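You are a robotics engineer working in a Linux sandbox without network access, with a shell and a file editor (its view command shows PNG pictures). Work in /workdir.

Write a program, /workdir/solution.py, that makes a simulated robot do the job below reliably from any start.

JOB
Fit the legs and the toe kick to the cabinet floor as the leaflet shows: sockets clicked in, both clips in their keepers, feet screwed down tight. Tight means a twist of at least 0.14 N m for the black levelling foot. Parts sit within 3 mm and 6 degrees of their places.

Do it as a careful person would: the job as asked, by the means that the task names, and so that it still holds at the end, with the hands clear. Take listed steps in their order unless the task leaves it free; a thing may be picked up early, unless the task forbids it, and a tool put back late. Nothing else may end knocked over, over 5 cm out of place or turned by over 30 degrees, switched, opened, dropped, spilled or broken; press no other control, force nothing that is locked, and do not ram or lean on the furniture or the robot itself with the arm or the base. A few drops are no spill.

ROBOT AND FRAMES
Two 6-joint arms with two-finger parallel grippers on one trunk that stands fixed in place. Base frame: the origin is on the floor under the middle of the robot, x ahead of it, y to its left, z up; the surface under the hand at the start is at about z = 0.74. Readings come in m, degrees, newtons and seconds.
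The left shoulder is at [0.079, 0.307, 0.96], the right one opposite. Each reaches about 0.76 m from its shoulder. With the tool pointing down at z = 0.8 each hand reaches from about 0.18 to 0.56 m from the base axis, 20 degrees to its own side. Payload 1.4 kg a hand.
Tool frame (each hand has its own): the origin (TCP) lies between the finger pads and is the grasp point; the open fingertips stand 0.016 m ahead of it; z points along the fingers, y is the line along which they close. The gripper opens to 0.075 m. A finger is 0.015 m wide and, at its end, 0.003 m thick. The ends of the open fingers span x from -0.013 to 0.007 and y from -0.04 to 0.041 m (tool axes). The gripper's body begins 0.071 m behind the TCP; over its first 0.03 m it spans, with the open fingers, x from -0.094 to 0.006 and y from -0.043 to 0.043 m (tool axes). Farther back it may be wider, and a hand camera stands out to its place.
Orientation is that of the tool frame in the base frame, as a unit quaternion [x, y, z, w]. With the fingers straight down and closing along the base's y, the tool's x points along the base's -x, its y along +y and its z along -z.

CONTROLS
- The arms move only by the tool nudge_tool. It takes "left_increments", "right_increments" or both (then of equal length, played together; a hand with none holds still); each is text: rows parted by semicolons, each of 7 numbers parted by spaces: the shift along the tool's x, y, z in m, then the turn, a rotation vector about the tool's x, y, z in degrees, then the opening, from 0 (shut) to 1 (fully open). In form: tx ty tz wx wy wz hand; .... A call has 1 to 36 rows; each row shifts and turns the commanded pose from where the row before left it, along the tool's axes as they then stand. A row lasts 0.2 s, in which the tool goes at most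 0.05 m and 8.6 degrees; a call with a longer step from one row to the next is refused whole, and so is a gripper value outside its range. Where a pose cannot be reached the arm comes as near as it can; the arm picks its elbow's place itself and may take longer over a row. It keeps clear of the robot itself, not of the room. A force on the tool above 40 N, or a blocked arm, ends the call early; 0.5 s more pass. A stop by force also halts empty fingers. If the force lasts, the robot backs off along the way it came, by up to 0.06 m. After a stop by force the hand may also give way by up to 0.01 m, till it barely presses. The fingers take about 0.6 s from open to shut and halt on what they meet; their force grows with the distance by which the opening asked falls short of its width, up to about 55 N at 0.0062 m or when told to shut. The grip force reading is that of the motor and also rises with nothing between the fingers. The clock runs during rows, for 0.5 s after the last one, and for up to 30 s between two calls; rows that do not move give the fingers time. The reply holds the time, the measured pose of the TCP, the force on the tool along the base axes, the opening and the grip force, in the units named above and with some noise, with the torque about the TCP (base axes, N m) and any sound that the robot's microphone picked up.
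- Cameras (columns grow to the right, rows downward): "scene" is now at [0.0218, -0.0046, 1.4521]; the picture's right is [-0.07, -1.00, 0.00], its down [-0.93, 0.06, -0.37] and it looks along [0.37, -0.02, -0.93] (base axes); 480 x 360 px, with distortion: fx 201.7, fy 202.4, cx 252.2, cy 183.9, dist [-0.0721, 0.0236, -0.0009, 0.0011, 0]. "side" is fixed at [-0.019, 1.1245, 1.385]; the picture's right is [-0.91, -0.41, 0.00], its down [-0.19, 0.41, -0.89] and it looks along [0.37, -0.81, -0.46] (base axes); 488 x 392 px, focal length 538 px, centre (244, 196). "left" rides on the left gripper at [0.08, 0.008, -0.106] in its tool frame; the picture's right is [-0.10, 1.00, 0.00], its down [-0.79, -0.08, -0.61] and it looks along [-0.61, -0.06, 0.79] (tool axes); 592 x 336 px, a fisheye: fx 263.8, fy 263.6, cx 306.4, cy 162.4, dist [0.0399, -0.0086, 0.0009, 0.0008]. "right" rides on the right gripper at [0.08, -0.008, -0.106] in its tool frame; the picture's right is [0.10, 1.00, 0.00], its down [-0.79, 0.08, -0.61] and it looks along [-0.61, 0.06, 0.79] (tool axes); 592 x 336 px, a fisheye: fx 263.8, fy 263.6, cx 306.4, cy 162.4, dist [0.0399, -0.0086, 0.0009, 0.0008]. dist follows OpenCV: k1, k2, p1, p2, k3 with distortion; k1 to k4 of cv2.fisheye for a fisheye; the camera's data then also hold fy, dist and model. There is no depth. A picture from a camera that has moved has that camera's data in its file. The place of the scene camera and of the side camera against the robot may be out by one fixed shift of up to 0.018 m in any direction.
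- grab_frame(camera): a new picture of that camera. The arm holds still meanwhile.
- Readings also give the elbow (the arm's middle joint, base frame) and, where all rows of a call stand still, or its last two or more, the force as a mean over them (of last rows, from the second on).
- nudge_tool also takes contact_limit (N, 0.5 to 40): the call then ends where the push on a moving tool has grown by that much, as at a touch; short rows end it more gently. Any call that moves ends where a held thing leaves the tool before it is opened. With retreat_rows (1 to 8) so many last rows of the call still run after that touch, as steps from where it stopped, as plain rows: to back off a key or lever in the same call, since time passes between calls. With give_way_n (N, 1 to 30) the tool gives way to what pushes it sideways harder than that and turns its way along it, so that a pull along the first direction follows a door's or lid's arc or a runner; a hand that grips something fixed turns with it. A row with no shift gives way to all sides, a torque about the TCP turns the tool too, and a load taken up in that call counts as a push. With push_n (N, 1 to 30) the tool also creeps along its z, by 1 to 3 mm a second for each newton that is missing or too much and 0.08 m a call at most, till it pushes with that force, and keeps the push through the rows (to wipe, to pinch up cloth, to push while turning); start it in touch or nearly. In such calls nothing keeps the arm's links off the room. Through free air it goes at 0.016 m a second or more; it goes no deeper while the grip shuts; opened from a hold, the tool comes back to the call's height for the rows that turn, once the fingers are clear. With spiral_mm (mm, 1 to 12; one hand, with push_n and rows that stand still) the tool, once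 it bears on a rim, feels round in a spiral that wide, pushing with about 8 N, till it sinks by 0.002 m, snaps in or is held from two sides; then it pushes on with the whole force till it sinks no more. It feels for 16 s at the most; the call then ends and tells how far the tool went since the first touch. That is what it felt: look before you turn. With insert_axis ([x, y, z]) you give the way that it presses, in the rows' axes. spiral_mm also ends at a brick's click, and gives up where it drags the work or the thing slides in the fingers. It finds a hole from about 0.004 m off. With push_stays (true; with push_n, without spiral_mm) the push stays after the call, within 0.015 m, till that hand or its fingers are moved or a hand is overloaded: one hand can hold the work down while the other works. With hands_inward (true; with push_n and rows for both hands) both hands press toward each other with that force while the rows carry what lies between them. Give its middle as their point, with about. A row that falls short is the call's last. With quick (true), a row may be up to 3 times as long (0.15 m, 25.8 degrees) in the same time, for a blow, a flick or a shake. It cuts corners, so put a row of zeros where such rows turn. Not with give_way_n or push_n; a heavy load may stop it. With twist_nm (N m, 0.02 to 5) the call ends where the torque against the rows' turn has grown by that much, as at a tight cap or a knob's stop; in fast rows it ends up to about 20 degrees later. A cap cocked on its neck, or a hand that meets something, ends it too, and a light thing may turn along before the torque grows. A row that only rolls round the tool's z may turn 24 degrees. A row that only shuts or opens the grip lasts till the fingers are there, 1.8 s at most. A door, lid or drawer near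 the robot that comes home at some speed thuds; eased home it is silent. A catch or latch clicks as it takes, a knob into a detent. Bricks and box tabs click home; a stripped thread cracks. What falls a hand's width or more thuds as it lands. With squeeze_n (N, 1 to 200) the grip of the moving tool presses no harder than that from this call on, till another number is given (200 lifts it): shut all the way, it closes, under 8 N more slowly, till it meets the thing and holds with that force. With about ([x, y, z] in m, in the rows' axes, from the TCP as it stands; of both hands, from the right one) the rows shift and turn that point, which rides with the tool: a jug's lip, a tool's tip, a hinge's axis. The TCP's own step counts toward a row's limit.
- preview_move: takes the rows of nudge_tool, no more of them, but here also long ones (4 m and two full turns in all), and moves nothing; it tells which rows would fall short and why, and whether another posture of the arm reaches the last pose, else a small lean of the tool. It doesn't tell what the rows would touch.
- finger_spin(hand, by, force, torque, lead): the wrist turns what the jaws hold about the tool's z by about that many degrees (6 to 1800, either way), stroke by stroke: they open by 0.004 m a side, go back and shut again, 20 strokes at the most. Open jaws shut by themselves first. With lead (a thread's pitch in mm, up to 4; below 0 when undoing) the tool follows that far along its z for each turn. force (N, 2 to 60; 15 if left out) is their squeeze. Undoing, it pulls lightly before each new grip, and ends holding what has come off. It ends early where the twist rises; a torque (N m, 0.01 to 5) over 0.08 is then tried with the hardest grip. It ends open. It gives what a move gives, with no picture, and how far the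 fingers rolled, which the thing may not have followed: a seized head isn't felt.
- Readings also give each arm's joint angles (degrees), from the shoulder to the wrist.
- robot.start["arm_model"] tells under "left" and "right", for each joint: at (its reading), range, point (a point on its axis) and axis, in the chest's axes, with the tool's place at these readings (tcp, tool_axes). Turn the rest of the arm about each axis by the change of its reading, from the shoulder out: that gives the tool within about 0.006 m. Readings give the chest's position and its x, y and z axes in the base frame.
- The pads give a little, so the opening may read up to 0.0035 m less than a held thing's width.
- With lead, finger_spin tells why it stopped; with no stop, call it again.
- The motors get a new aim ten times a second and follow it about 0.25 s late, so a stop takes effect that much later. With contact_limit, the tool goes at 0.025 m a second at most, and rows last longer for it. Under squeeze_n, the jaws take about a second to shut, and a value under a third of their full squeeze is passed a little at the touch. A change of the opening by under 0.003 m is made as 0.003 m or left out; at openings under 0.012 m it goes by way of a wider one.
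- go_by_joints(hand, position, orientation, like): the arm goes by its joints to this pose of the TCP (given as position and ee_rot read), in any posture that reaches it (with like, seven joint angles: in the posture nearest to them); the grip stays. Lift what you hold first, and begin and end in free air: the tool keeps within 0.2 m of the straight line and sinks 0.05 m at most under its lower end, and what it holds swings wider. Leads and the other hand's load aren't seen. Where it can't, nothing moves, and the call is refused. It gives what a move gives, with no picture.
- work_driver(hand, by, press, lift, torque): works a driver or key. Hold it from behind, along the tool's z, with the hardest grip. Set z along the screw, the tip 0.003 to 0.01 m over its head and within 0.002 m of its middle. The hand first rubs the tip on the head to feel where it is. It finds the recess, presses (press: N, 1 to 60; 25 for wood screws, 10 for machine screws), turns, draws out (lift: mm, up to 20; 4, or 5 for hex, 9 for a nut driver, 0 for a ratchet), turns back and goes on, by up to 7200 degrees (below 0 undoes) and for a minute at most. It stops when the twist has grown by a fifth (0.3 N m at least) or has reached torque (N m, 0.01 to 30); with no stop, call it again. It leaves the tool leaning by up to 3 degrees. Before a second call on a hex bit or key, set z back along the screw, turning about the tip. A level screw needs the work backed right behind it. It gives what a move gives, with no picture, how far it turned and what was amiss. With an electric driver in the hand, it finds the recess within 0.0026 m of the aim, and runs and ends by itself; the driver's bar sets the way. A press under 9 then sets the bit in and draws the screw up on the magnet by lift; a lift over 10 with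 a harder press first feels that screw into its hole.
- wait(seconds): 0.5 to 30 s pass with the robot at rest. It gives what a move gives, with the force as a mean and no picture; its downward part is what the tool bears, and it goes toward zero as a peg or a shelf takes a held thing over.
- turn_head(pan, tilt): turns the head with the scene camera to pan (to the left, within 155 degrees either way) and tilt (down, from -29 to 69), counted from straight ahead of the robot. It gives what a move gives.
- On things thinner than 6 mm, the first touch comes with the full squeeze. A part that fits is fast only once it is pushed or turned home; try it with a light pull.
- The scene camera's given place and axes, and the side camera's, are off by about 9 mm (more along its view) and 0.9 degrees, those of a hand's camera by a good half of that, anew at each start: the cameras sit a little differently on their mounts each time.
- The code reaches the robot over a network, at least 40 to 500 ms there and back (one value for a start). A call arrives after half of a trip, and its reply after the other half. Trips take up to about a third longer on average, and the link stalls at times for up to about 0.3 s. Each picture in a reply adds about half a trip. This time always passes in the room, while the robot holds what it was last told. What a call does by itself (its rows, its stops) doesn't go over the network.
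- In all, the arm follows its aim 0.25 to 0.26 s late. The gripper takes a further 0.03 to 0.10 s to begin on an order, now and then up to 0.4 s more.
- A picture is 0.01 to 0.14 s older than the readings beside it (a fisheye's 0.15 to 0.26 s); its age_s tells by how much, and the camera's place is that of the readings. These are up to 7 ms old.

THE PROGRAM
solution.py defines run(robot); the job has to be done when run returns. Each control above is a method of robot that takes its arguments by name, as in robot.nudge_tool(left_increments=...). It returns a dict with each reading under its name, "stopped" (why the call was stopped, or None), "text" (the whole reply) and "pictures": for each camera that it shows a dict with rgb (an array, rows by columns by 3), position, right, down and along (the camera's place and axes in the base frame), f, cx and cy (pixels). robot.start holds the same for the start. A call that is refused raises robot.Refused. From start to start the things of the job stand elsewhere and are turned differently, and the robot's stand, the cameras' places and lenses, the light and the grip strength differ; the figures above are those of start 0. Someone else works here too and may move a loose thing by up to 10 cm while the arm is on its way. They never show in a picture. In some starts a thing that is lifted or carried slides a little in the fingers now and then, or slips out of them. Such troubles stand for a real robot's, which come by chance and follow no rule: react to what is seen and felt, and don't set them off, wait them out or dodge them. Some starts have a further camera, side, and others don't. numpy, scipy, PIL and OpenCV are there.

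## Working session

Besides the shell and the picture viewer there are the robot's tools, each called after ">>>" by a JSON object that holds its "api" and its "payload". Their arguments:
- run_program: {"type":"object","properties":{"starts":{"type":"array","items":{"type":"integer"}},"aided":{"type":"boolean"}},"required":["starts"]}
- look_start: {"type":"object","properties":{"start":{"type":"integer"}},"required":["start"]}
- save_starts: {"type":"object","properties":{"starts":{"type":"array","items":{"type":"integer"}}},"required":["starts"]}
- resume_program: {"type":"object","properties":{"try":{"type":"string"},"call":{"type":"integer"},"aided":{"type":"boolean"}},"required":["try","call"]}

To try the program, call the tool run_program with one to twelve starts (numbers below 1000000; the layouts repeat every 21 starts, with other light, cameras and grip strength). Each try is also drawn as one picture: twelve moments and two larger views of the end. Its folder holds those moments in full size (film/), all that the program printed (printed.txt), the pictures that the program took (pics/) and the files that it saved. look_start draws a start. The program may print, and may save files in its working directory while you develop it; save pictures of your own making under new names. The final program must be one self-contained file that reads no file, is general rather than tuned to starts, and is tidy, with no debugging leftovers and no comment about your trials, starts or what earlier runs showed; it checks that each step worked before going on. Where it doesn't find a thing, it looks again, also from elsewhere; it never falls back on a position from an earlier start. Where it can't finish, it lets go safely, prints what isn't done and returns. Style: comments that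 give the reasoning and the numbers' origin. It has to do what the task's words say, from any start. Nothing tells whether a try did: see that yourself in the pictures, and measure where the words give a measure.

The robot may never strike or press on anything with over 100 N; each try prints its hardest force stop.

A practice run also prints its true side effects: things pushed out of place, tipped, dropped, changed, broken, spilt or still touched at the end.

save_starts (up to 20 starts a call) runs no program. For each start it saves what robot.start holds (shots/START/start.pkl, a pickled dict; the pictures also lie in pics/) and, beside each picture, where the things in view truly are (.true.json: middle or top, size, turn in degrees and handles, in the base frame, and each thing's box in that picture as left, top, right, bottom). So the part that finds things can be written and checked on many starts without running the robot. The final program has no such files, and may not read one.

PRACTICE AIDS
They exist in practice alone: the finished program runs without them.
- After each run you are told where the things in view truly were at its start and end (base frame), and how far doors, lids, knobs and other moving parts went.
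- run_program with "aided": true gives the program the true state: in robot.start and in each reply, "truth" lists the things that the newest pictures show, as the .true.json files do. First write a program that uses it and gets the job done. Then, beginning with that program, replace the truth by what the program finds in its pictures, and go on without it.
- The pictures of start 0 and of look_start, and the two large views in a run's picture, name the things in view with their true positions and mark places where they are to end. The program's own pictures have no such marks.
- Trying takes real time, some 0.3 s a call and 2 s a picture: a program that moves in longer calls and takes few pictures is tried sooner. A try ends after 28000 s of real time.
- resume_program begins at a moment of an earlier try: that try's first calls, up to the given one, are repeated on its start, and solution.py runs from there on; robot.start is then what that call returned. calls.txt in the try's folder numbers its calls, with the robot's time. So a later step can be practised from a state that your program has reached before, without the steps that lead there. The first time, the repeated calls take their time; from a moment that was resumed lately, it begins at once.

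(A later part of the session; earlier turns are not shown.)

View /workdir/tmp/a.png

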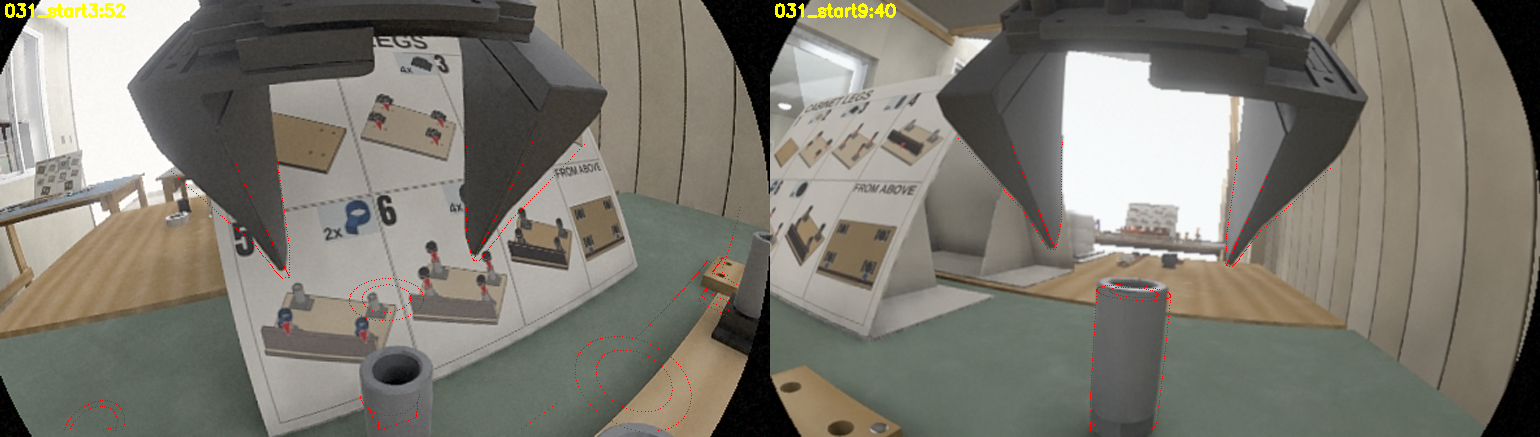

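```bash
cd /workdir; ls; wc -l src/*; cat build.py; cat hooks.py
```

```text
__pycache__
b1.py
b2.py
b3.py
b4.py
b5.py
build.py
c1.py
c2.py
c3.py
cam.py
core.py
d1.py
d2.py
dev.py
e1.py
e2.py
e3.py
e4.py
e5.py
e6.py
ed.py
fs.py
g.sh
hooks.py
kin.py
lg.sh
lint.py
mont.py
mv.py
pics
rect.py
rs.py
rs2.py
runs
rv.py
sf.py
shapefit.py
shapes.py
sheet.py
shots
solution.py
src
src_v1
start0
t1.py
t10.py
t11.py
t12.py
t13.py
t14.py
t2.py
t20.py
t21.py
t22.py
t23.py
t24.py
t25.py
t3.py
t4.py
t5.py
t6.py
t7.py
t8.py
t9.py
tmp
tp.py
u1.py
u2.py
u3.py
u4.py
up.py
ut.py
vis.py
z.py
zc.py
   192 src/p1_geometry.py
   188 src/p2_shapes.py
   312 src/p3_vision.py
   142 src/p4_kinds.py
   478 src/p5_world.py
   211 src/p6_arm.py
   110 src/p7_survey.py
   140 src/p8_plan.py
   431 src/p9_job.py
  2204 total
import glob,sys
src=''.join(open(f).read() for f in sorted(glob.glob('/workdir/src/p*.py')))
open('/workdir/core.py','w').write(src)
if len(sys.argv)>1:
    open('/workdir/solution.py','w').write(src if sys.argv[1]=='final' else src+'\n\n'+open('/workdir/hooks.py').read()+'\n'+(open(sys.argv[1]).read() if sys.argv[1]!='dev' else ''))
# ---- development hooks
import time as _time, pickle as _pickle, json as _json, glob as _glob, os as _os, traceback as _tb
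np.set_printoptions(precision=1,suppress=True,linewidth=220)
_LOG=open('log.txt','w',buffering=1); _T0=_time.time(); _ST=int(_os.getcwd().split('start')[-1].split('_')[0])
def log(*a): print('%4.0f'%(_time.time()-_T0),*a,file=_LOG)
def kname(n): return [k for k in('socket','foot','clip','board','panel','leg') if k in n][0].replace('board','toe kick')
def yaw(X): return np.degrees(np.arctan2(X[1,0],X[0,0]))
def fmt(X): return '%s %s'%(np.round(X[:3,3]*1000,1),np.round(np.degrees(Rotation.from_matrix(X[:3,:3]).as_rotvec()),1))
_CENTRE={'socket':5.5,'leg':39,'foot':15.5}
class Dev:
    t=0; truth=[]; pics=0; calls=0; scene=None; last=None
def truth0():
    T={}
    for f in _glob.glob(f'/workdir/shots/{_ST%21}/pics/*.true.json'):
        for t in _json.load(open(f))['things']: T[(t['name'],tuple(t['centre']))]=t
    return list(T.values())
def versus(t,tr):
    if not tr: return '%s %s t%.0f'%(t.kind.name,np.round(t.middle*1000).astype(int),tilt(t.pose))
    u=min(tr,key=lambda u:norm(u['centre']-t.middle)); per=360/len(t.kind.alike); dy=(yaw(t.pose)-u['yaw']+per/2)%per-per/2
    return '%s%s %s y%.0f t%.0f/%d d%.2f'%(t.kind.name,'' if kname(u['name'])==t.kind.name else '!='+kname(u['name']),np.round((t.middle-u['centre'])*1000).astype(int),dy if per>20 else 0,tilt(t.pose),u['tilt'],t.seen_from)
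def panel_versus(S,tr):
    for u in tr:
        if 'panel' in u['name']: return 'panel err %s %.1f'%(np.round((S.panel[:3,3]-u['centre'])*1000-[0,0,9],1),(yaw(S.panel)-u['yaw']+180)%360-180)
def draw(v,bodies,s=2):
    im=cv2.resize((255*(v.rgb[:,:,::-1]/255.)**0.7).astype('uint8'),None,fx=s,fy=s,interpolation=cv2.INTER_CUBIC)
    for i,(sh,X) in enumerate(bodies):
        if sh in (HOUSING,PLATFORM): continue
        for p in Outline(v,sh,X,bodies[:i]+bodies[i+1:],1).uv: cv2.circle(im,tuple(int(a) for a in np.round((p+.5)*s-.5)),int(s>=4),(0,0,255),-1)
    return np.ascontiguousarray(im[::-1,::-1] if v.fisheye else im)
def state(S):
    import copy
    c=S.calibration
    return dict(cal=dict(c.__dict__),mat=S.mat,fixed=S.fixed,mats=dict(S.mats),
      things=[(t.kind.name,t.X,t.cov,t.seen_from,None if t.holder is None else 'panel' if t.holder is c else t.holder.name) for t in S.things],done=[t.done for t in S.things],
      arms={n:{k:v for k,v in a.__dict__.items() if k!='scene'} for n,a in S.arms.items()})
def restore(S,d):
    S.calibration.__dict__.update(d['cal']); S.mat,S.fixed,S.mats=d['mat'],d['fixed'],d['mats']; K={k.name:k for k in(*SMALL_KINDS,BOARDS)}; S.things=[]
    for n,a in d['arms'].items(): S.arms[n].__dict__.update(a)
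    for k,X,cov,sf,h in d['things']:
        t=Thing(K[k],X,cov,sf); t.holder=None if h is None else S.calibration if h=='panel' else S.arms[h]; S.things.append(t)
    for t,x in zip(S.things,d.get('done',[])): t.done=x
def dump(o,name):
    import gzip
    with gzip.open(name,'wb',1) as f: _pickle.dump(o,f)
def undump(name):
    import gzip
    return _pickle.load(gzip.open(name,'rb'))
class Spy:
    def __init__(s,robot): s.r=robot; s.start=robot.start; s.Refused=robot.Refused; Dev.truth=robot.start.get('truth',[])
    def __getattr__(s,name):
        def f(**k):
            r=getattr(s.r,name)(**k); Dev.calls+=1
            if name=='grab_frame': Dev.pic=r['pictures'][k['camera']]; Dev.truth=r.get('truth',[])
            if name!='grab_frame': Dev.t=r.get('t',0)
            extra=[l for l in r['text'].split('\n') if not l.startswith(('t:','left_','right_','left joints','right joints','chest','head pan','stops so far'))]
            if extra and name!='grab_frame': log('  call',Dev.calls,name,{a:b for a,b in k.items() if 'incr' not in a},' | '.join(extra)[:400])
            return r
        return f
def wrap(cls,name):
    def deco(g):
        old=getattr(cls,name); setattr(cls,name,lambda *a,**k:g(old,*a,**k))
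    return deco
@wrap(Scene,'picture')
def _(old,S,name):
    v=old(S,name); Dev.pics+=1; v.number=Dev.pics; Dev.scene=S
    d=state(S); d['mat']=d['fixed']=None
    dump(dict(pic=Dev.pic,name=name,state=d,truth=Dev.truth),'v%03d.gz'%Dev.pics); log('picture',Dev.pics,name,'call',Dev.calls); return v
@wrap(Calibration,'learn')
def _(old,c,predict,view,fit):
    X,cov=c.expect(predict,view); old(c,predict,view,fit)
    log('  learn',predict.__name__,'q%.2f s%.2f n%.0f'%(fit.quality,fit.score,fit.support),fmt(inverse(X)@fit.X),'off',c.offsets(view.name) if view.name in SIDES else '',panel_versus(Dev.scene,Dev.truth) if c.panel is not None else '')
@wrap(Scene,'see')
def _(old,S,view,thing,*a,**k):
    X=thing.pose; r=old(S,view,thing,*a,**k); f=Dev.last
    log('  see',r,'q%.2f s%.2f n%.0f c%.2f'%(f.quality,f.score,f.support,f.colours()[0] if f.support else 0),fmt(inverse(X)@thing.pose),versus(thing,Dev.truth)); return r
@wrap(Scene,'add')
def _(old,S,thing):
    old(S,thing)
    if thing.seen_from<0.6 or thing.kind is BOARDS: log('  add',versus(thing,Dev.truth))
_best_fit=best_fit
def best_fit(*a,**k):
    Dev.last=_best_fit(*a,**k); return Dev.last
def guarded(f):
    def run(robot):
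        try: f(Spy(robot))
        except Exception: log(_tb.format_exc()); print(_tb.format_exc()[-300:])
    return run
@wrap(Arm,'settle')
def _(old,A,goal,point=PAD,*a,**k):
    n=Dev.calls; r=old(A,goal,point,*a,**k); o=A.off(goal,point); log('  settle',r,Dev.calls-n,o[:3]*1000,np.degrees(o[3:])); return r
def _planned(old,S,*a):
    t0=_time.time(); m=old(S,*a); kind=m.thing.kind; hp=lambda M:'lean%.0f room%.0f roll%.0f'%(180-tilt(M),joint_room(m.arm.joints_at(M)),m.arm.joints_at(M)[5])
    log('plan',kind.name,np.round(m.thing.middle*1000).astype(int),m.arm.name,'c%.1f g%d w%.1f'%(m.cost,m.index[1],kind.costs[m.index[1]]),hp(m.pick),'->',hp(m.place),np.round(m.target[:3,3]*1000).astype(int),'final' if m.final else 'STAGE','%.1fs'%(_time.time()-t0)); return m
wrap(Planner,'plan')(_planned); wrap(Planner,'plan_aside')(_planned)
def checkpoint(S,name=''):
    dump(state(S),'cp_%d.gz'%Dev.calls); log('CHECKPOINT',name,Dev.calls)
def resumed(robot,run,call,cls=None):
    S=(cls or Job)(robot); restore(S,undump(f'/workdir/runs/{run}/cp_{call}.gz')); Dev.scene=S; Dev.calls=call; return S
def stat(A,goal,thing,tag):
    o=A.off(goal,thing.X[:3,3]); log(tag,'off',o[:3]*1000,np.degrees(o[3:]),'F',A.force,'w%.1f'%(A.width*1000),'aim-read',(A.aim-A.read_pose)[:3,3]*1000)
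def true_in(t,seat):
    P=[u for u in Dev.truth if 'panel' in u['name']]; 
    if not P or not Dev.truth: return 'no truth'
    P=P[0]; u=min(Dev.truth,key=lambda u:norm(u['centre']-t.middle)); S=Dev.scene
    F=shift(np.add(P['centre'],[0,0,.009]))@rot(2,np.clip((yaw(S.panel)-P['yaw']+180)%360-180,-.5,.5)+P['yaw'])@seat
    c={'socket':(0,0,5.5),'leg':(0,0,39),'foot':(0,0,15.5),'clip':(0,-11,10),'toe kick':(0,4,42.5)}[t.kind.name]; per=360/len(t.kind.alike)
    return 'TRUE %s y%.0f t%d'%(carry(inverse(F),u['centre'])*1000-c,(u['yaw']-yaw(F)+per/2)%per-per/2,u['tilt'])
def rel(t,seat):
    S=Dev.scene; X=min(inverse(S.panel@seat)@t.pose@t.kind.alike,key=lambda X:gap(X,LEVEL)[1]); return fmt(X)+' '+true_in(t,seat)
def seat_of(t): return min(Dev.scene.seats(t.kind),key=lambda X:norm(((Dev.scene.panel@X)[:3,3]-t.pose[:3,3])[:2]))
def read_rel(t): return fmt(min(inverse(Dev.scene.panel@seat_of(t))@t.pose@t.kind.alike,key=lambda X:gap(X,LEVEL)[1]))
@wrap(Arm,'work')
def _(old,A,*a,**k):
    r=old(A,*a,**k); log('>>   work',Dev.calls,read_rel(A.load) if A.load else '','F',A.force,'T',np.round(r[A.name+'_ft_torque'],2).tolist(),'w%.1f'%(A.width*1000)); return r
@wrap(Job,'watch')
def _(old,S,t):
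    try: return old(S,t)
    finally: log('>> watch',Dev.pics,'q%.2f'%Dev.last.quality,rel(t,seat_of(t)))
@wrap(Job,'lower')
def _(old,S,t,most):
    A=t.holder; o=A.send; z=[]
    def send(*a,**k):
        r=o(*a,**k); z.append((round(A.pose[2,3]*1000,1),round(A.force[2],1))); return r
    A.send=send; old(S,t,most); del A.send; log('>> lower',' '.join('%.1f:%.1f'%p for p in z),read_rel(t))
@wrap(Job,'step')
def _(old,S,kind,seat):
    checkpoint(S); log('== STEP',kind.name,np.round((S.panel@seat)[:2,3]*1000),'call',Dev.calls,'t%.0f'%Dev.t,'cpu%.0f'%_time.process_time()); old(S,kind,seat)
    t=S.in_seat(kind,seat); log('== result',kind.name,t and t.done,t and rel(t,seat))
@wrap(Job,'note')
def _(old,S,trouble):
    log('!! TROUBLE',trouble,'call',Dev.calls,'pic',Dev.pics,' '.join(f.name for f in _tb.extract_tb(trouble.__traceback__) if f.name not in('_','<lambda>','_planned'))); checkpoint(S); old(S,trouble)
    Dev.troubles=getattr(Dev,'troubles',0)+1
    if Dev.troubles>=MAX_TROUBLES: raise RuntimeError('too many troubles')
MAX_TROUBLES=7
@wrap(Job,'begin')
def _(old,S):
    old(S); tr=truth0(); dump(state(S),'survey.gz'); log('== survey',panel_versus(S,tr),len(S.things),[k.name for k in S.missing()],'; '.join(versus(t,tr) for t in S.things))
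@wrap(Job,'stroke')
def _(old,S,sweep,h):
    r=old(S,sweep,h); log('>> stroke',sweep.arm.name,sweep.headings[[0,-1]],'lean%.0f'%(180-tilt(sweep.grasp)),r[0],'%.0f h%.1f'%(r[1],r[2]*1000)); return r
@wrap(Job,'measure')
def _(old,S,t,v):
    r=old(S,t,v); log('>> measure',Dev.pics,r,'q%.2f'%Dev.last.quality,rel(t,seat_of(t))); return r
@wrap(Job,'check_board')
def _(old,S,t,seat):
    old(S,t,seat); log('>> check_board',t.done,rel(t,seat))
@wrap(Job,'grasp')
def _(old,S,m,*a):
    old(S,m,*a); log('>> grasped',m.thing.kind.name,'w%.1f'%(m.arm.width*1000),'call',Dev.calls)
_run=run
run=guarded(_run)
def go_on(robot,name,call):
    S=resumed(robot,name,call); S.work()
    for arm in S.arms.values(): arm.park()
```

```bash
cd /workdir; cat src/p1_geometry.py src/p2_shapes.py
```

```text
"""Fit sockets, legs, toe kick, clips and feet to a cabinet floor panel.

The joints are soft and their readings are off by degrees, while the fits leave a millimetre or
two. So every pose that matters is measured in a hand camera, by laying the outline of a solid
model on the picture: the part before it is taken, the part in the fingers, and its seat. The
panel, whose holes make a good target, calibrates arms and cameras as the work goes on.

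Lengths are in metres, angles in degrees (twists: radians), poses are 4 x 4 matrices.
"""
import copy
import itertools

import cv2
import numpy as np
from scipy.spatial import ConvexHull, cKDTree
from scipy.spatial.transform import Rotation

cv2.setNumThreads(1)

TABLE = 0.74
UP = np.array([0.0, 0.0, 1.0])


class Trouble(Exception):
    """A step went wrong; the message says what was seen or felt."""


# ---------------------------------------------------------------------------------- geometry

def mm(*values):
    return np.array(values, float) / 1000


def norm(v):
    return np.linalg.norm(v, axis=-1)


def unit(v):
    return v / (norm(v)[..., None] + 1e-12)


def shift(p):
    p = np.asarray(p, float)
    M = np.tile(np.eye(4), p.shape[:-1] + (1, 1))
    M[..., :3, 3] = p
    return M


def rot(axis, degrees):
    """Turn about the x, y or z axis (0, 1, 2); an array of angles gives a stack."""
    a = np.radians(degrees)
    i, j = (axis + 1) % 3, (axis + 2) % 3
    M = np.tile(np.eye(4), np.shape(a) + (1, 1))
    M[..., i, i] = M[..., j, j] = np.cos(a)
    M[..., j, i] = np.sin(a)
    M[..., i, j] = -np.sin(a)
    return M


def inverse(M):
    N = np.array(M)
    N[..., :3, :3] = np.swapaxes(M[..., :3, :3], -1, -2)
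    N[..., :3, 3] = -(N[..., :3, :3] @ M[..., :3, 3:])[..., 0]
    return N


def carry(M, points):
    """Points of frame M in M's parent frame; a stack of poses gives a stack of clouds."""
    moved = np.asarray(points) @ np.swapaxes(M[..., :3, :3], -1, -2)
    return moved + (M[:3, 3] if M.ndim == 2 else M[..., None, :3, 3])


def twist(d):
    """The pose of a small motion: three shifts, then a rotation vector."""
    M = shift(d[:3])
    M[:3, :3] = cv2.Rodrigues(np.array(d[3:], float))[0]
    return M


def untwist(M):
    return np.r_[M[:3, 3], Rotation.from_matrix(M[:3, :3]).as_rotvec()]


def gap(A, B):
    """Distance and angle between two poses."""
    d = untwist(inverse(A) @ B)
    return norm(d[:3]), np.degrees(norm(d[3:]))


def between(A, B, count):
    """Poses on the straight way from A to B, without A."""
    d = untwist(inverse(A) @ B)
    return [A @ twist(d * k / count) for k in range(1, count + 1)]


def spread(millimetres, degrees):
    """Covariance of a twist from its standard deviations."""
    return np.diag(np.r_[np.broadcast_to(millimetres, 3) / 1000,
                         np.radians(np.broadcast_to(degrees, 3))] ** 2)


def spread_in(cov, X):
    """The covariance of a frame's twist, as that of a body fixed at X in this frame."""
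    N = inverse(X)
    A = np.kron(np.eye(2), N[:3, :3])
    A[:3, 3:] = np.cross(N[:3, 3], N[:3, :3].T).T
    return A @ cov @ A.T


def upright(X):
    """The level frame at X's origin that has the base's axes, seen from X."""
    return inverse(X) @ shift(X[:3, 3])


def tilt(X):
    return np.degrees(np.arccos(np.clip(X[..., 2, 2], -1, 1)))


# -------------------------------------------------------------------------------- kinematics
# Link lengths and ranges are those of robot.start["arm_model"]. The six joints that move are
# counted alike for both arms: azimuth, shoulder, elbow, wrist pitch, wrist yaw and roll.

SIDES = {"left": 1, "right": -1}
UPPER_ARM, FOREARM, WRIST_LINK = 0.264, np.hypot(0.245, 0.06), 0.074
ELBOW_KINK = np.degrees(np.arctan2(0.06, 0.245))
WRIST_TO_TCP = np.array([0.044, 0.0, 0.1663])
JOINT_LOW = np.array([-148, -88, ELBOW_KINK, -88, -88, -118])
JOINT_HIGH = np.array([148, 118, 175, 88, 88, 118])
DOWN = rot(1, 180)


def shoulder(side):
    return np.array([0.06, 0.3 * side, 0.96])


def hand_pose(point, heading, pitch):
    """Tool at a point, fingers down and then swung up by pitch toward the heading."""
    return shift(point) @ rot(2, heading) @ rot(1, -np.asarray(pitch)) @ DOWN


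def arm_chain(side, q):
    """Elbow, wrist pitch axis, wrist centre and tool pose for joint angles q."""
    q = np.asarray(q, float)
    pitch = 180 - q[..., 1:4].sum(-1)
    a = np.radians(np.stack([q[..., 1], q[..., 1] + q[..., 2] - ELBOW_KINK, 180 - pitch], -1))
    links = np.array([UPPER_ARM, FOREARM, WRIST_LINK])
    out, up = 0.02 + np.cumsum(links * np.sin(a), -1), np.cumsum(links * np.cos(a), -1)
    azimuth = np.radians(q[..., :1])
    points = shoulder(side) + np.stack([out * np.cos(azimuth), out * np.sin(azimuth), up], -1)
    tool = (shift(points[..., 2, :]) @ rot(2, q[..., 0]) @ rot(1, -pitch) @ rot(0, q[..., 4])
            @ rot(2, q[..., 5]) @ DOWN @ shift(WRIST_TO_TCP))
    return points, tool


def tool_at(side, q):
    return arm_chain(side, q)[1]


def joints_for(side, M):
    """Elbow-up joint angles for tool poses; the elbow reads under its range when out of reach."""
    R = M[..., :3, :3]
    w = M[..., :3, 3] - R @ WRIST_TO_TCP - shoulder(side)
    azimuth = np.arctan2(w[..., 1], w[..., 0])
    c, s = np.cos(azimuth)[..., None], np.sin(azimuth)[..., None]
    ahead, across = c * R[..., 0, :] + s * R[..., 1, :], c * R[..., 1, :] - s * R[..., 0, :]
    pitch = np.arctan2(ahead[..., 2], -R[..., 2, 2])
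    out = norm(w[..., :2]) - 0.02 - WRIST_LINK * np.sin(pitch)
    up = w[..., 2] + WRIST_LINK * np.cos(pitch)
    cosine = (out ** 2 + up ** 2 - UPPER_ARM ** 2 - FOREARM ** 2) / (2 * UPPER_ARM * FOREARM)
    bend = np.arccos(np.clip(cosine, -1, 1))
    lift = np.arctan2(out, up) - np.arctan2(FOREARM * np.sin(bend),
                                            UPPER_ARM + FOREARM * np.cos(bend))
    elbow = bend + np.radians(ELBOW_KINK) - np.maximum(cosine - 1, 0)
    return np.degrees(np.stack([azimuth, lift, elbow, np.pi - pitch - lift - elbow,
                                np.arcsin(np.clip(across[..., 2], -1, 1)),
                                np.arctan2(-across[..., 0], across[..., 1])], -1))


def joint_room(q):
    """Degrees to the nearest end of a range. The last degrees of the elbow add no reach,
    so they count less."""
    room = np.minimum(q - JOINT_LOW, JOINT_HIGH - q)
    return (room * [1, 1, 0.4, 1, 1, 1]).min(-1)


def jacobian(side, q, point):
    """Shift of a point of the tool and turn of the tool (base axes) for a radian of each joint."""
    M = tool_at(side, q)
    moved = tool_at(side, q + np.degrees(1e-5) * np.eye(6))
    turned = moved[:, :3, :3] @ M[:3, :3].T
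    return np.vstack([(carry(moved, [point])[:, 0] - carry(M, point)).T,
                      turned[:, 2, 1], turned[:, 0, 2], turned[:, 1, 0]]) / 1e-5


# ------------------------------------------------------------------------------------ solids
# Each solid can be hit by rays and can list the edges that it shows to an eye.

MAT, WOOD, BLACK, GREY, BLUE, BROWN, WHITE, FINGER = range(8)


def line(a, b, step):
    count = max(1, int(norm(b - a) / step))
    return a + np.outer((np.arange(count) + 0.5) / count, b - a), np.tile(unit(b - a), (count, 1))


def circle(centre, radius, step, u=np.eye(3)[0], v=np.eye(3)[1]):
    a = np.linspace(0, 2 * np.pi, max(12, int(2 * np.pi * radius / step)), endpoint=False)[:, None]
    return centre + radius * (np.cos(a) * u + np.sin(a) * v), np.cos(a) * v - np.sin(a) * u


class Convex:
    def __init__(self, corners, stuff):
        hull = ConvexHull(corners)
        faces = hull.equations
        self.stuff = stuff
        self.planes = faces[np.unique(faces.round(5) + 0.0, axis=0, return_index=True)[1]]
        self.lines = [corners[np.intersect1d(hull.simplices[i], hull.simplices[j])]
                      for i in range(len(faces)) for j in hull.neighbors[i]
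                      if i < j and faces[i, :3] @ faces[j, :3] < 0.97]
        # Points along the edges too, as the fisheye bends long ones.
        self.points = np.vstack([corners] + [line(a, b, 0.03)[0] for a, b in self.lines])

    def hit(self, eye, rays):
        slope = rays @ self.planes[:, :3].T
        slope[np.abs(slope) < 1e-9] = 1e-9
        t = -(self.planes[:, :3] @ eye + self.planes[:, 3]) / slope
        entries = np.where(slope < 0, t, -np.inf)
        entry = entries.max(1)
        struck = (entry > 0) & (entry < np.where(slope > 0, t, np.inf).min(1))
        return np.where(struck, entry, np.inf), self.planes[entries.argmax(1), :3]

    def edges(self, eye, step):
        return [line(a, b, step) for a, b in self.lines]


def box(x, y, z, stuff):
    """A box between pairs of bounds in mm."""
    return Convex(mm(*itertools.product(x, y, z)), stuff)


class Tube:
    """An upright cylinder, perhaps with a bore (mm)."""

    def __init__(self, xy, radius, z, stuff, bore=0):
        self.centre, self.z, self.stuff = mm(*xy, 0), mm(*z), stuff
        self.radius, self.bore = mm(radius, bore)
        self.points = np.vstack([circle(self.centre + h * UP, self.radius, 0.007)[0]
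                                 for h in self.z])

    def hit(self, eye, rays):
        eye = eye - self.centre
        t = (self.z[int(eye[2] > self.z[1])] - eye[2]) / (rays[:, 2] + 1e-12)
        off = norm(eye[:2] + t[:, None] * rays[:, :2])
        t = np.where((t > 0) & (off <= self.radius) & (off >= self.bore), t, np.inf)
        normal = np.tile(np.sign(eye[2] - self.z[1]) * UP, (len(rays), 1))
        a, b = (rays[:, :2] ** 2).sum(1) + 1e-12, rays[:, :2] @ eye[:2]
        for radius, side in ((self.radius, -1), (self.bore, 1))[:1 + (self.bore > 0)]:
            square = b * b - a * (eye[:2] @ eye[:2] - radius ** 2)
            wall = (side * np.sqrt(np.maximum(square, 0)) - b) / a
            p = eye + wall[:, None] * rays
            m = (square > 0) & (wall > 0) & (wall < t) & (p[:, 2] >= self.z[0]) \
                & (p[:, 2] <= self.z[1])
            t[m], normal[m] = wall[m], -side * p[m] * [1, 1, 0] / radius
        return t, normal

    def edges(self, eye, step):
        ends = self.centre + np.outer(self.z, UP)
        if self.z[1] - self.z[0] < 0.001:
            return [circle(ends[1], self.radius, step)]
        found = [circle(end, self.radius, step) for end in ends]
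        if self.bore:
            found += [circle(end, self.bore, step) for end in ends]
        v = (eye - self.centre)[:2]
        if norm(v) > self.radius:
            for a in np.arctan2(v[1], v[0]) + np.array([1, -1]) * np.arccos(self.radius / norm(v)):
                found.append(line(*(ends + self.radius * np.array([np.cos(a), np.sin(a), 0])), step))
        return found


class Ball:
    def __init__(self, centre, radius, stuff):
        self.centre, self.radius, self.stuff = mm(*centre), radius / 1000, stuff
        self.points = self.centre + self.radius * np.vstack([np.eye(3), -np.eye(3)])

    def hit(self, eye, rays):
        eye = eye - self.centre
        b = rays @ eye
        square = b * b - eye @ eye + self.radius ** 2
        t = -b - np.sqrt(np.maximum(square, 0))
        return np.where((square > 0) & (t > 0), t, np.inf), (eye + t[:, None] * rays) / self.radius

    def edges(self, eye, step):
        w = unit(eye - self.centre)
        u = unit(np.cross(w, [0.01, 0.02, 1]))
        return [circle(self.centre, self.radius, step, u, np.cross(w, u))]


class Shape:
    """Solids that belong together. Looks gives how far each colour class speaks for it."""

    def __init__(self, solids, looks):
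        self.solids = solids
        self.looks = np.array([looks.get(k, 0) for k in range(FINGER)], np.float32)
        self.points = np.vstack([s.points for s in solids])
        self.middle = (self.points.min(0) + self.points.max(0)) / 2
        self.radius = norm(self.points - self.middle).max()


def cast(bodies, rays):
    """Distance, stuff, body number and normal of what rays from the origin meet first."""
    depth, normal = np.full(len(rays), 9.0), -rays
    stuff, who = np.full(len(rays), MAT), np.full(len(rays), -1)
    for i, (shape, X) in enumerate(bodies):
        c = carry(X, shape.middle)
        near = np.flatnonzero(c @ c - np.maximum(rays @ c, 0) ** 2 < shape.radius ** 2
                              if c @ c > shape.radius ** 2 else np.ones(len(rays)))
        if len(near):
            eye, local = inverse(X)[:3, 3], rays[near] @ X[:3, :3]
            for solid in shape.solids:
                t, n = solid.hit(eye, local)
                m = t < depth[near]
                j = near[m]
                depth[j], stuff[j], who[j], normal[j] = t[m], solid.stuff, i, n[m] @ X[:3, :3].T
    return depth, stuff, who, normal


# ------------------------------------------------------------------------------------- parts
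# Sizes in mm, measured in close pictures. Origins: the panel's top, the underside of the
# socket's plate, and the lower end of leg, foot, clip and board, each as it is when fitted.

PANEL_THICKNESS = 0.018
SOCKET_PLACES = [(x, y) for y in (80, -45) for x in (-130, 130)]
DARK = {BLACK: 1, BROWN: 0.7, GREY: 0.6}

# The long edge on the toe kick's side has a dark band.
PANEL = Shape([box((-190, 190), (-119.5, 120), (-18, 0), WOOD),
               box((-190, 190), (-120, -119.5), (-18, -0.05), BLACK)]
              + [Tube((x + peg, y), 4.5, (-0.5, 0.05), BLACK)
                 for x, y in SOCKET_PLACES for peg in (-24, 24)], {WOOD: 1})
SOCKET = Shape([box((-34.8, 34.8), (-21.8, 21.8), (0, 4.5), BLACK)]
               + [box(*sides[::order], (4.5, 22), BLACK) for order in (1, -1)
                  for sides in (((-21, 21), (13.2, 21)), ((-21, 21), (-21, -13.2)))]
               + [Tube((x, 0), 4, (-7, 0), BLACK) for x in (-24, 24)]
               + [Ball((x, 0, -7), 4, BLACK) for x in (-24, 24)], DARK)
LEG = Shape([box((-11, 11), (-11, 11), (0, 16), GREY), Tube((0, 0), 15.9, (16, 77.7), GREY, 10.4)],
            {GREY: 1, BLACK: 0.6, WHITE: 0.3})
FOOT = Shape([Tube((0, 0), 9.3, (0, 17.5), BLACK), Tube((0, 0), 23.3, (17.5, 31.3), BLACK)], DARK)
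CLIP = Shape([Tube((0, 0), 21.3, (0, 20), BLUE, 16.5), box((-10.2, 10.2), (-42.8, -18), (15.5, 20), BLUE),
              box((-10.2, 10.2), (-42.8, -38.5), (0, 15.5), BLUE)], {BLUE: 1})
# Brown front and top, bare back with a loop, the keeper, for each front leg.
BOARD = Shape([box((-190, 190), (-7.3, 7.8), (0, 84.5), WOOD),
               box((-190, 190), (-7.8, -7.3), (0, 85), BROWN),
               box((-190, 190), (-7.8, 7.8), (84.5, 85), BROWN)]
              + [box(np.add(x, span), y, (18, 32), BLACK) for x in (-130, 130)
                 for span, y in (((-14, 14), (7.8, 10.5)), ((-14, 14), (18, 20.5)),
                                 ((-14, -11.5), (8, 20)), ((11.5, 14), (8, 20)))],
              {BROWN: 1, BLACK: 0.8, WOOD: 1})

# A finger is a wedge: (z, back x, front x, thickness) of its sections, in the tool frame.
FINGER_SECTIONS = [(16.5, 2, 4, 3.4), (12.5, -9.5, 4.4, 3.8), (-13, -26, 7, 6.5),
                   (-45, -47, 10.3, 16), (-57, -62, 11.5, 20), (-66, -92, 12, 21)]


def finger(side, sections):
    rings = [[(x, side * y, z) for x in (back, front) for y in (0, thick)]
             for z, back, front, thick in sections]
    return [Convex(mm(*itertools.chain(*rings[k:k + 3])), FINGER)
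            for k in range(0, len(rings) - 1, 2)]


HAND_LOOKS = {BLACK: 1, GREY: 1, BROWN: 0.7}
FINGERS = {side: Shape(finger(side, FINGER_SECTIONS[:5]), HAND_LOOKS) for side in (1, -1)}
# Wider than the real housing: what lies near its outline is left out of all fits.
HOUSING = Shape([box((-94, 14), (-68, 68), (-130, -53), FINGER)], HAND_LOOKS)


def finger_pair(width):
    """Both fingers as one shape, to find the camera's place on its mount."""
    return Shape([Convex(s.points + [0, side * width / 2, 0], FINGER)
                  for side in FINGERS for s in FINGERS[side].solids], HAND_LOOKS)
```

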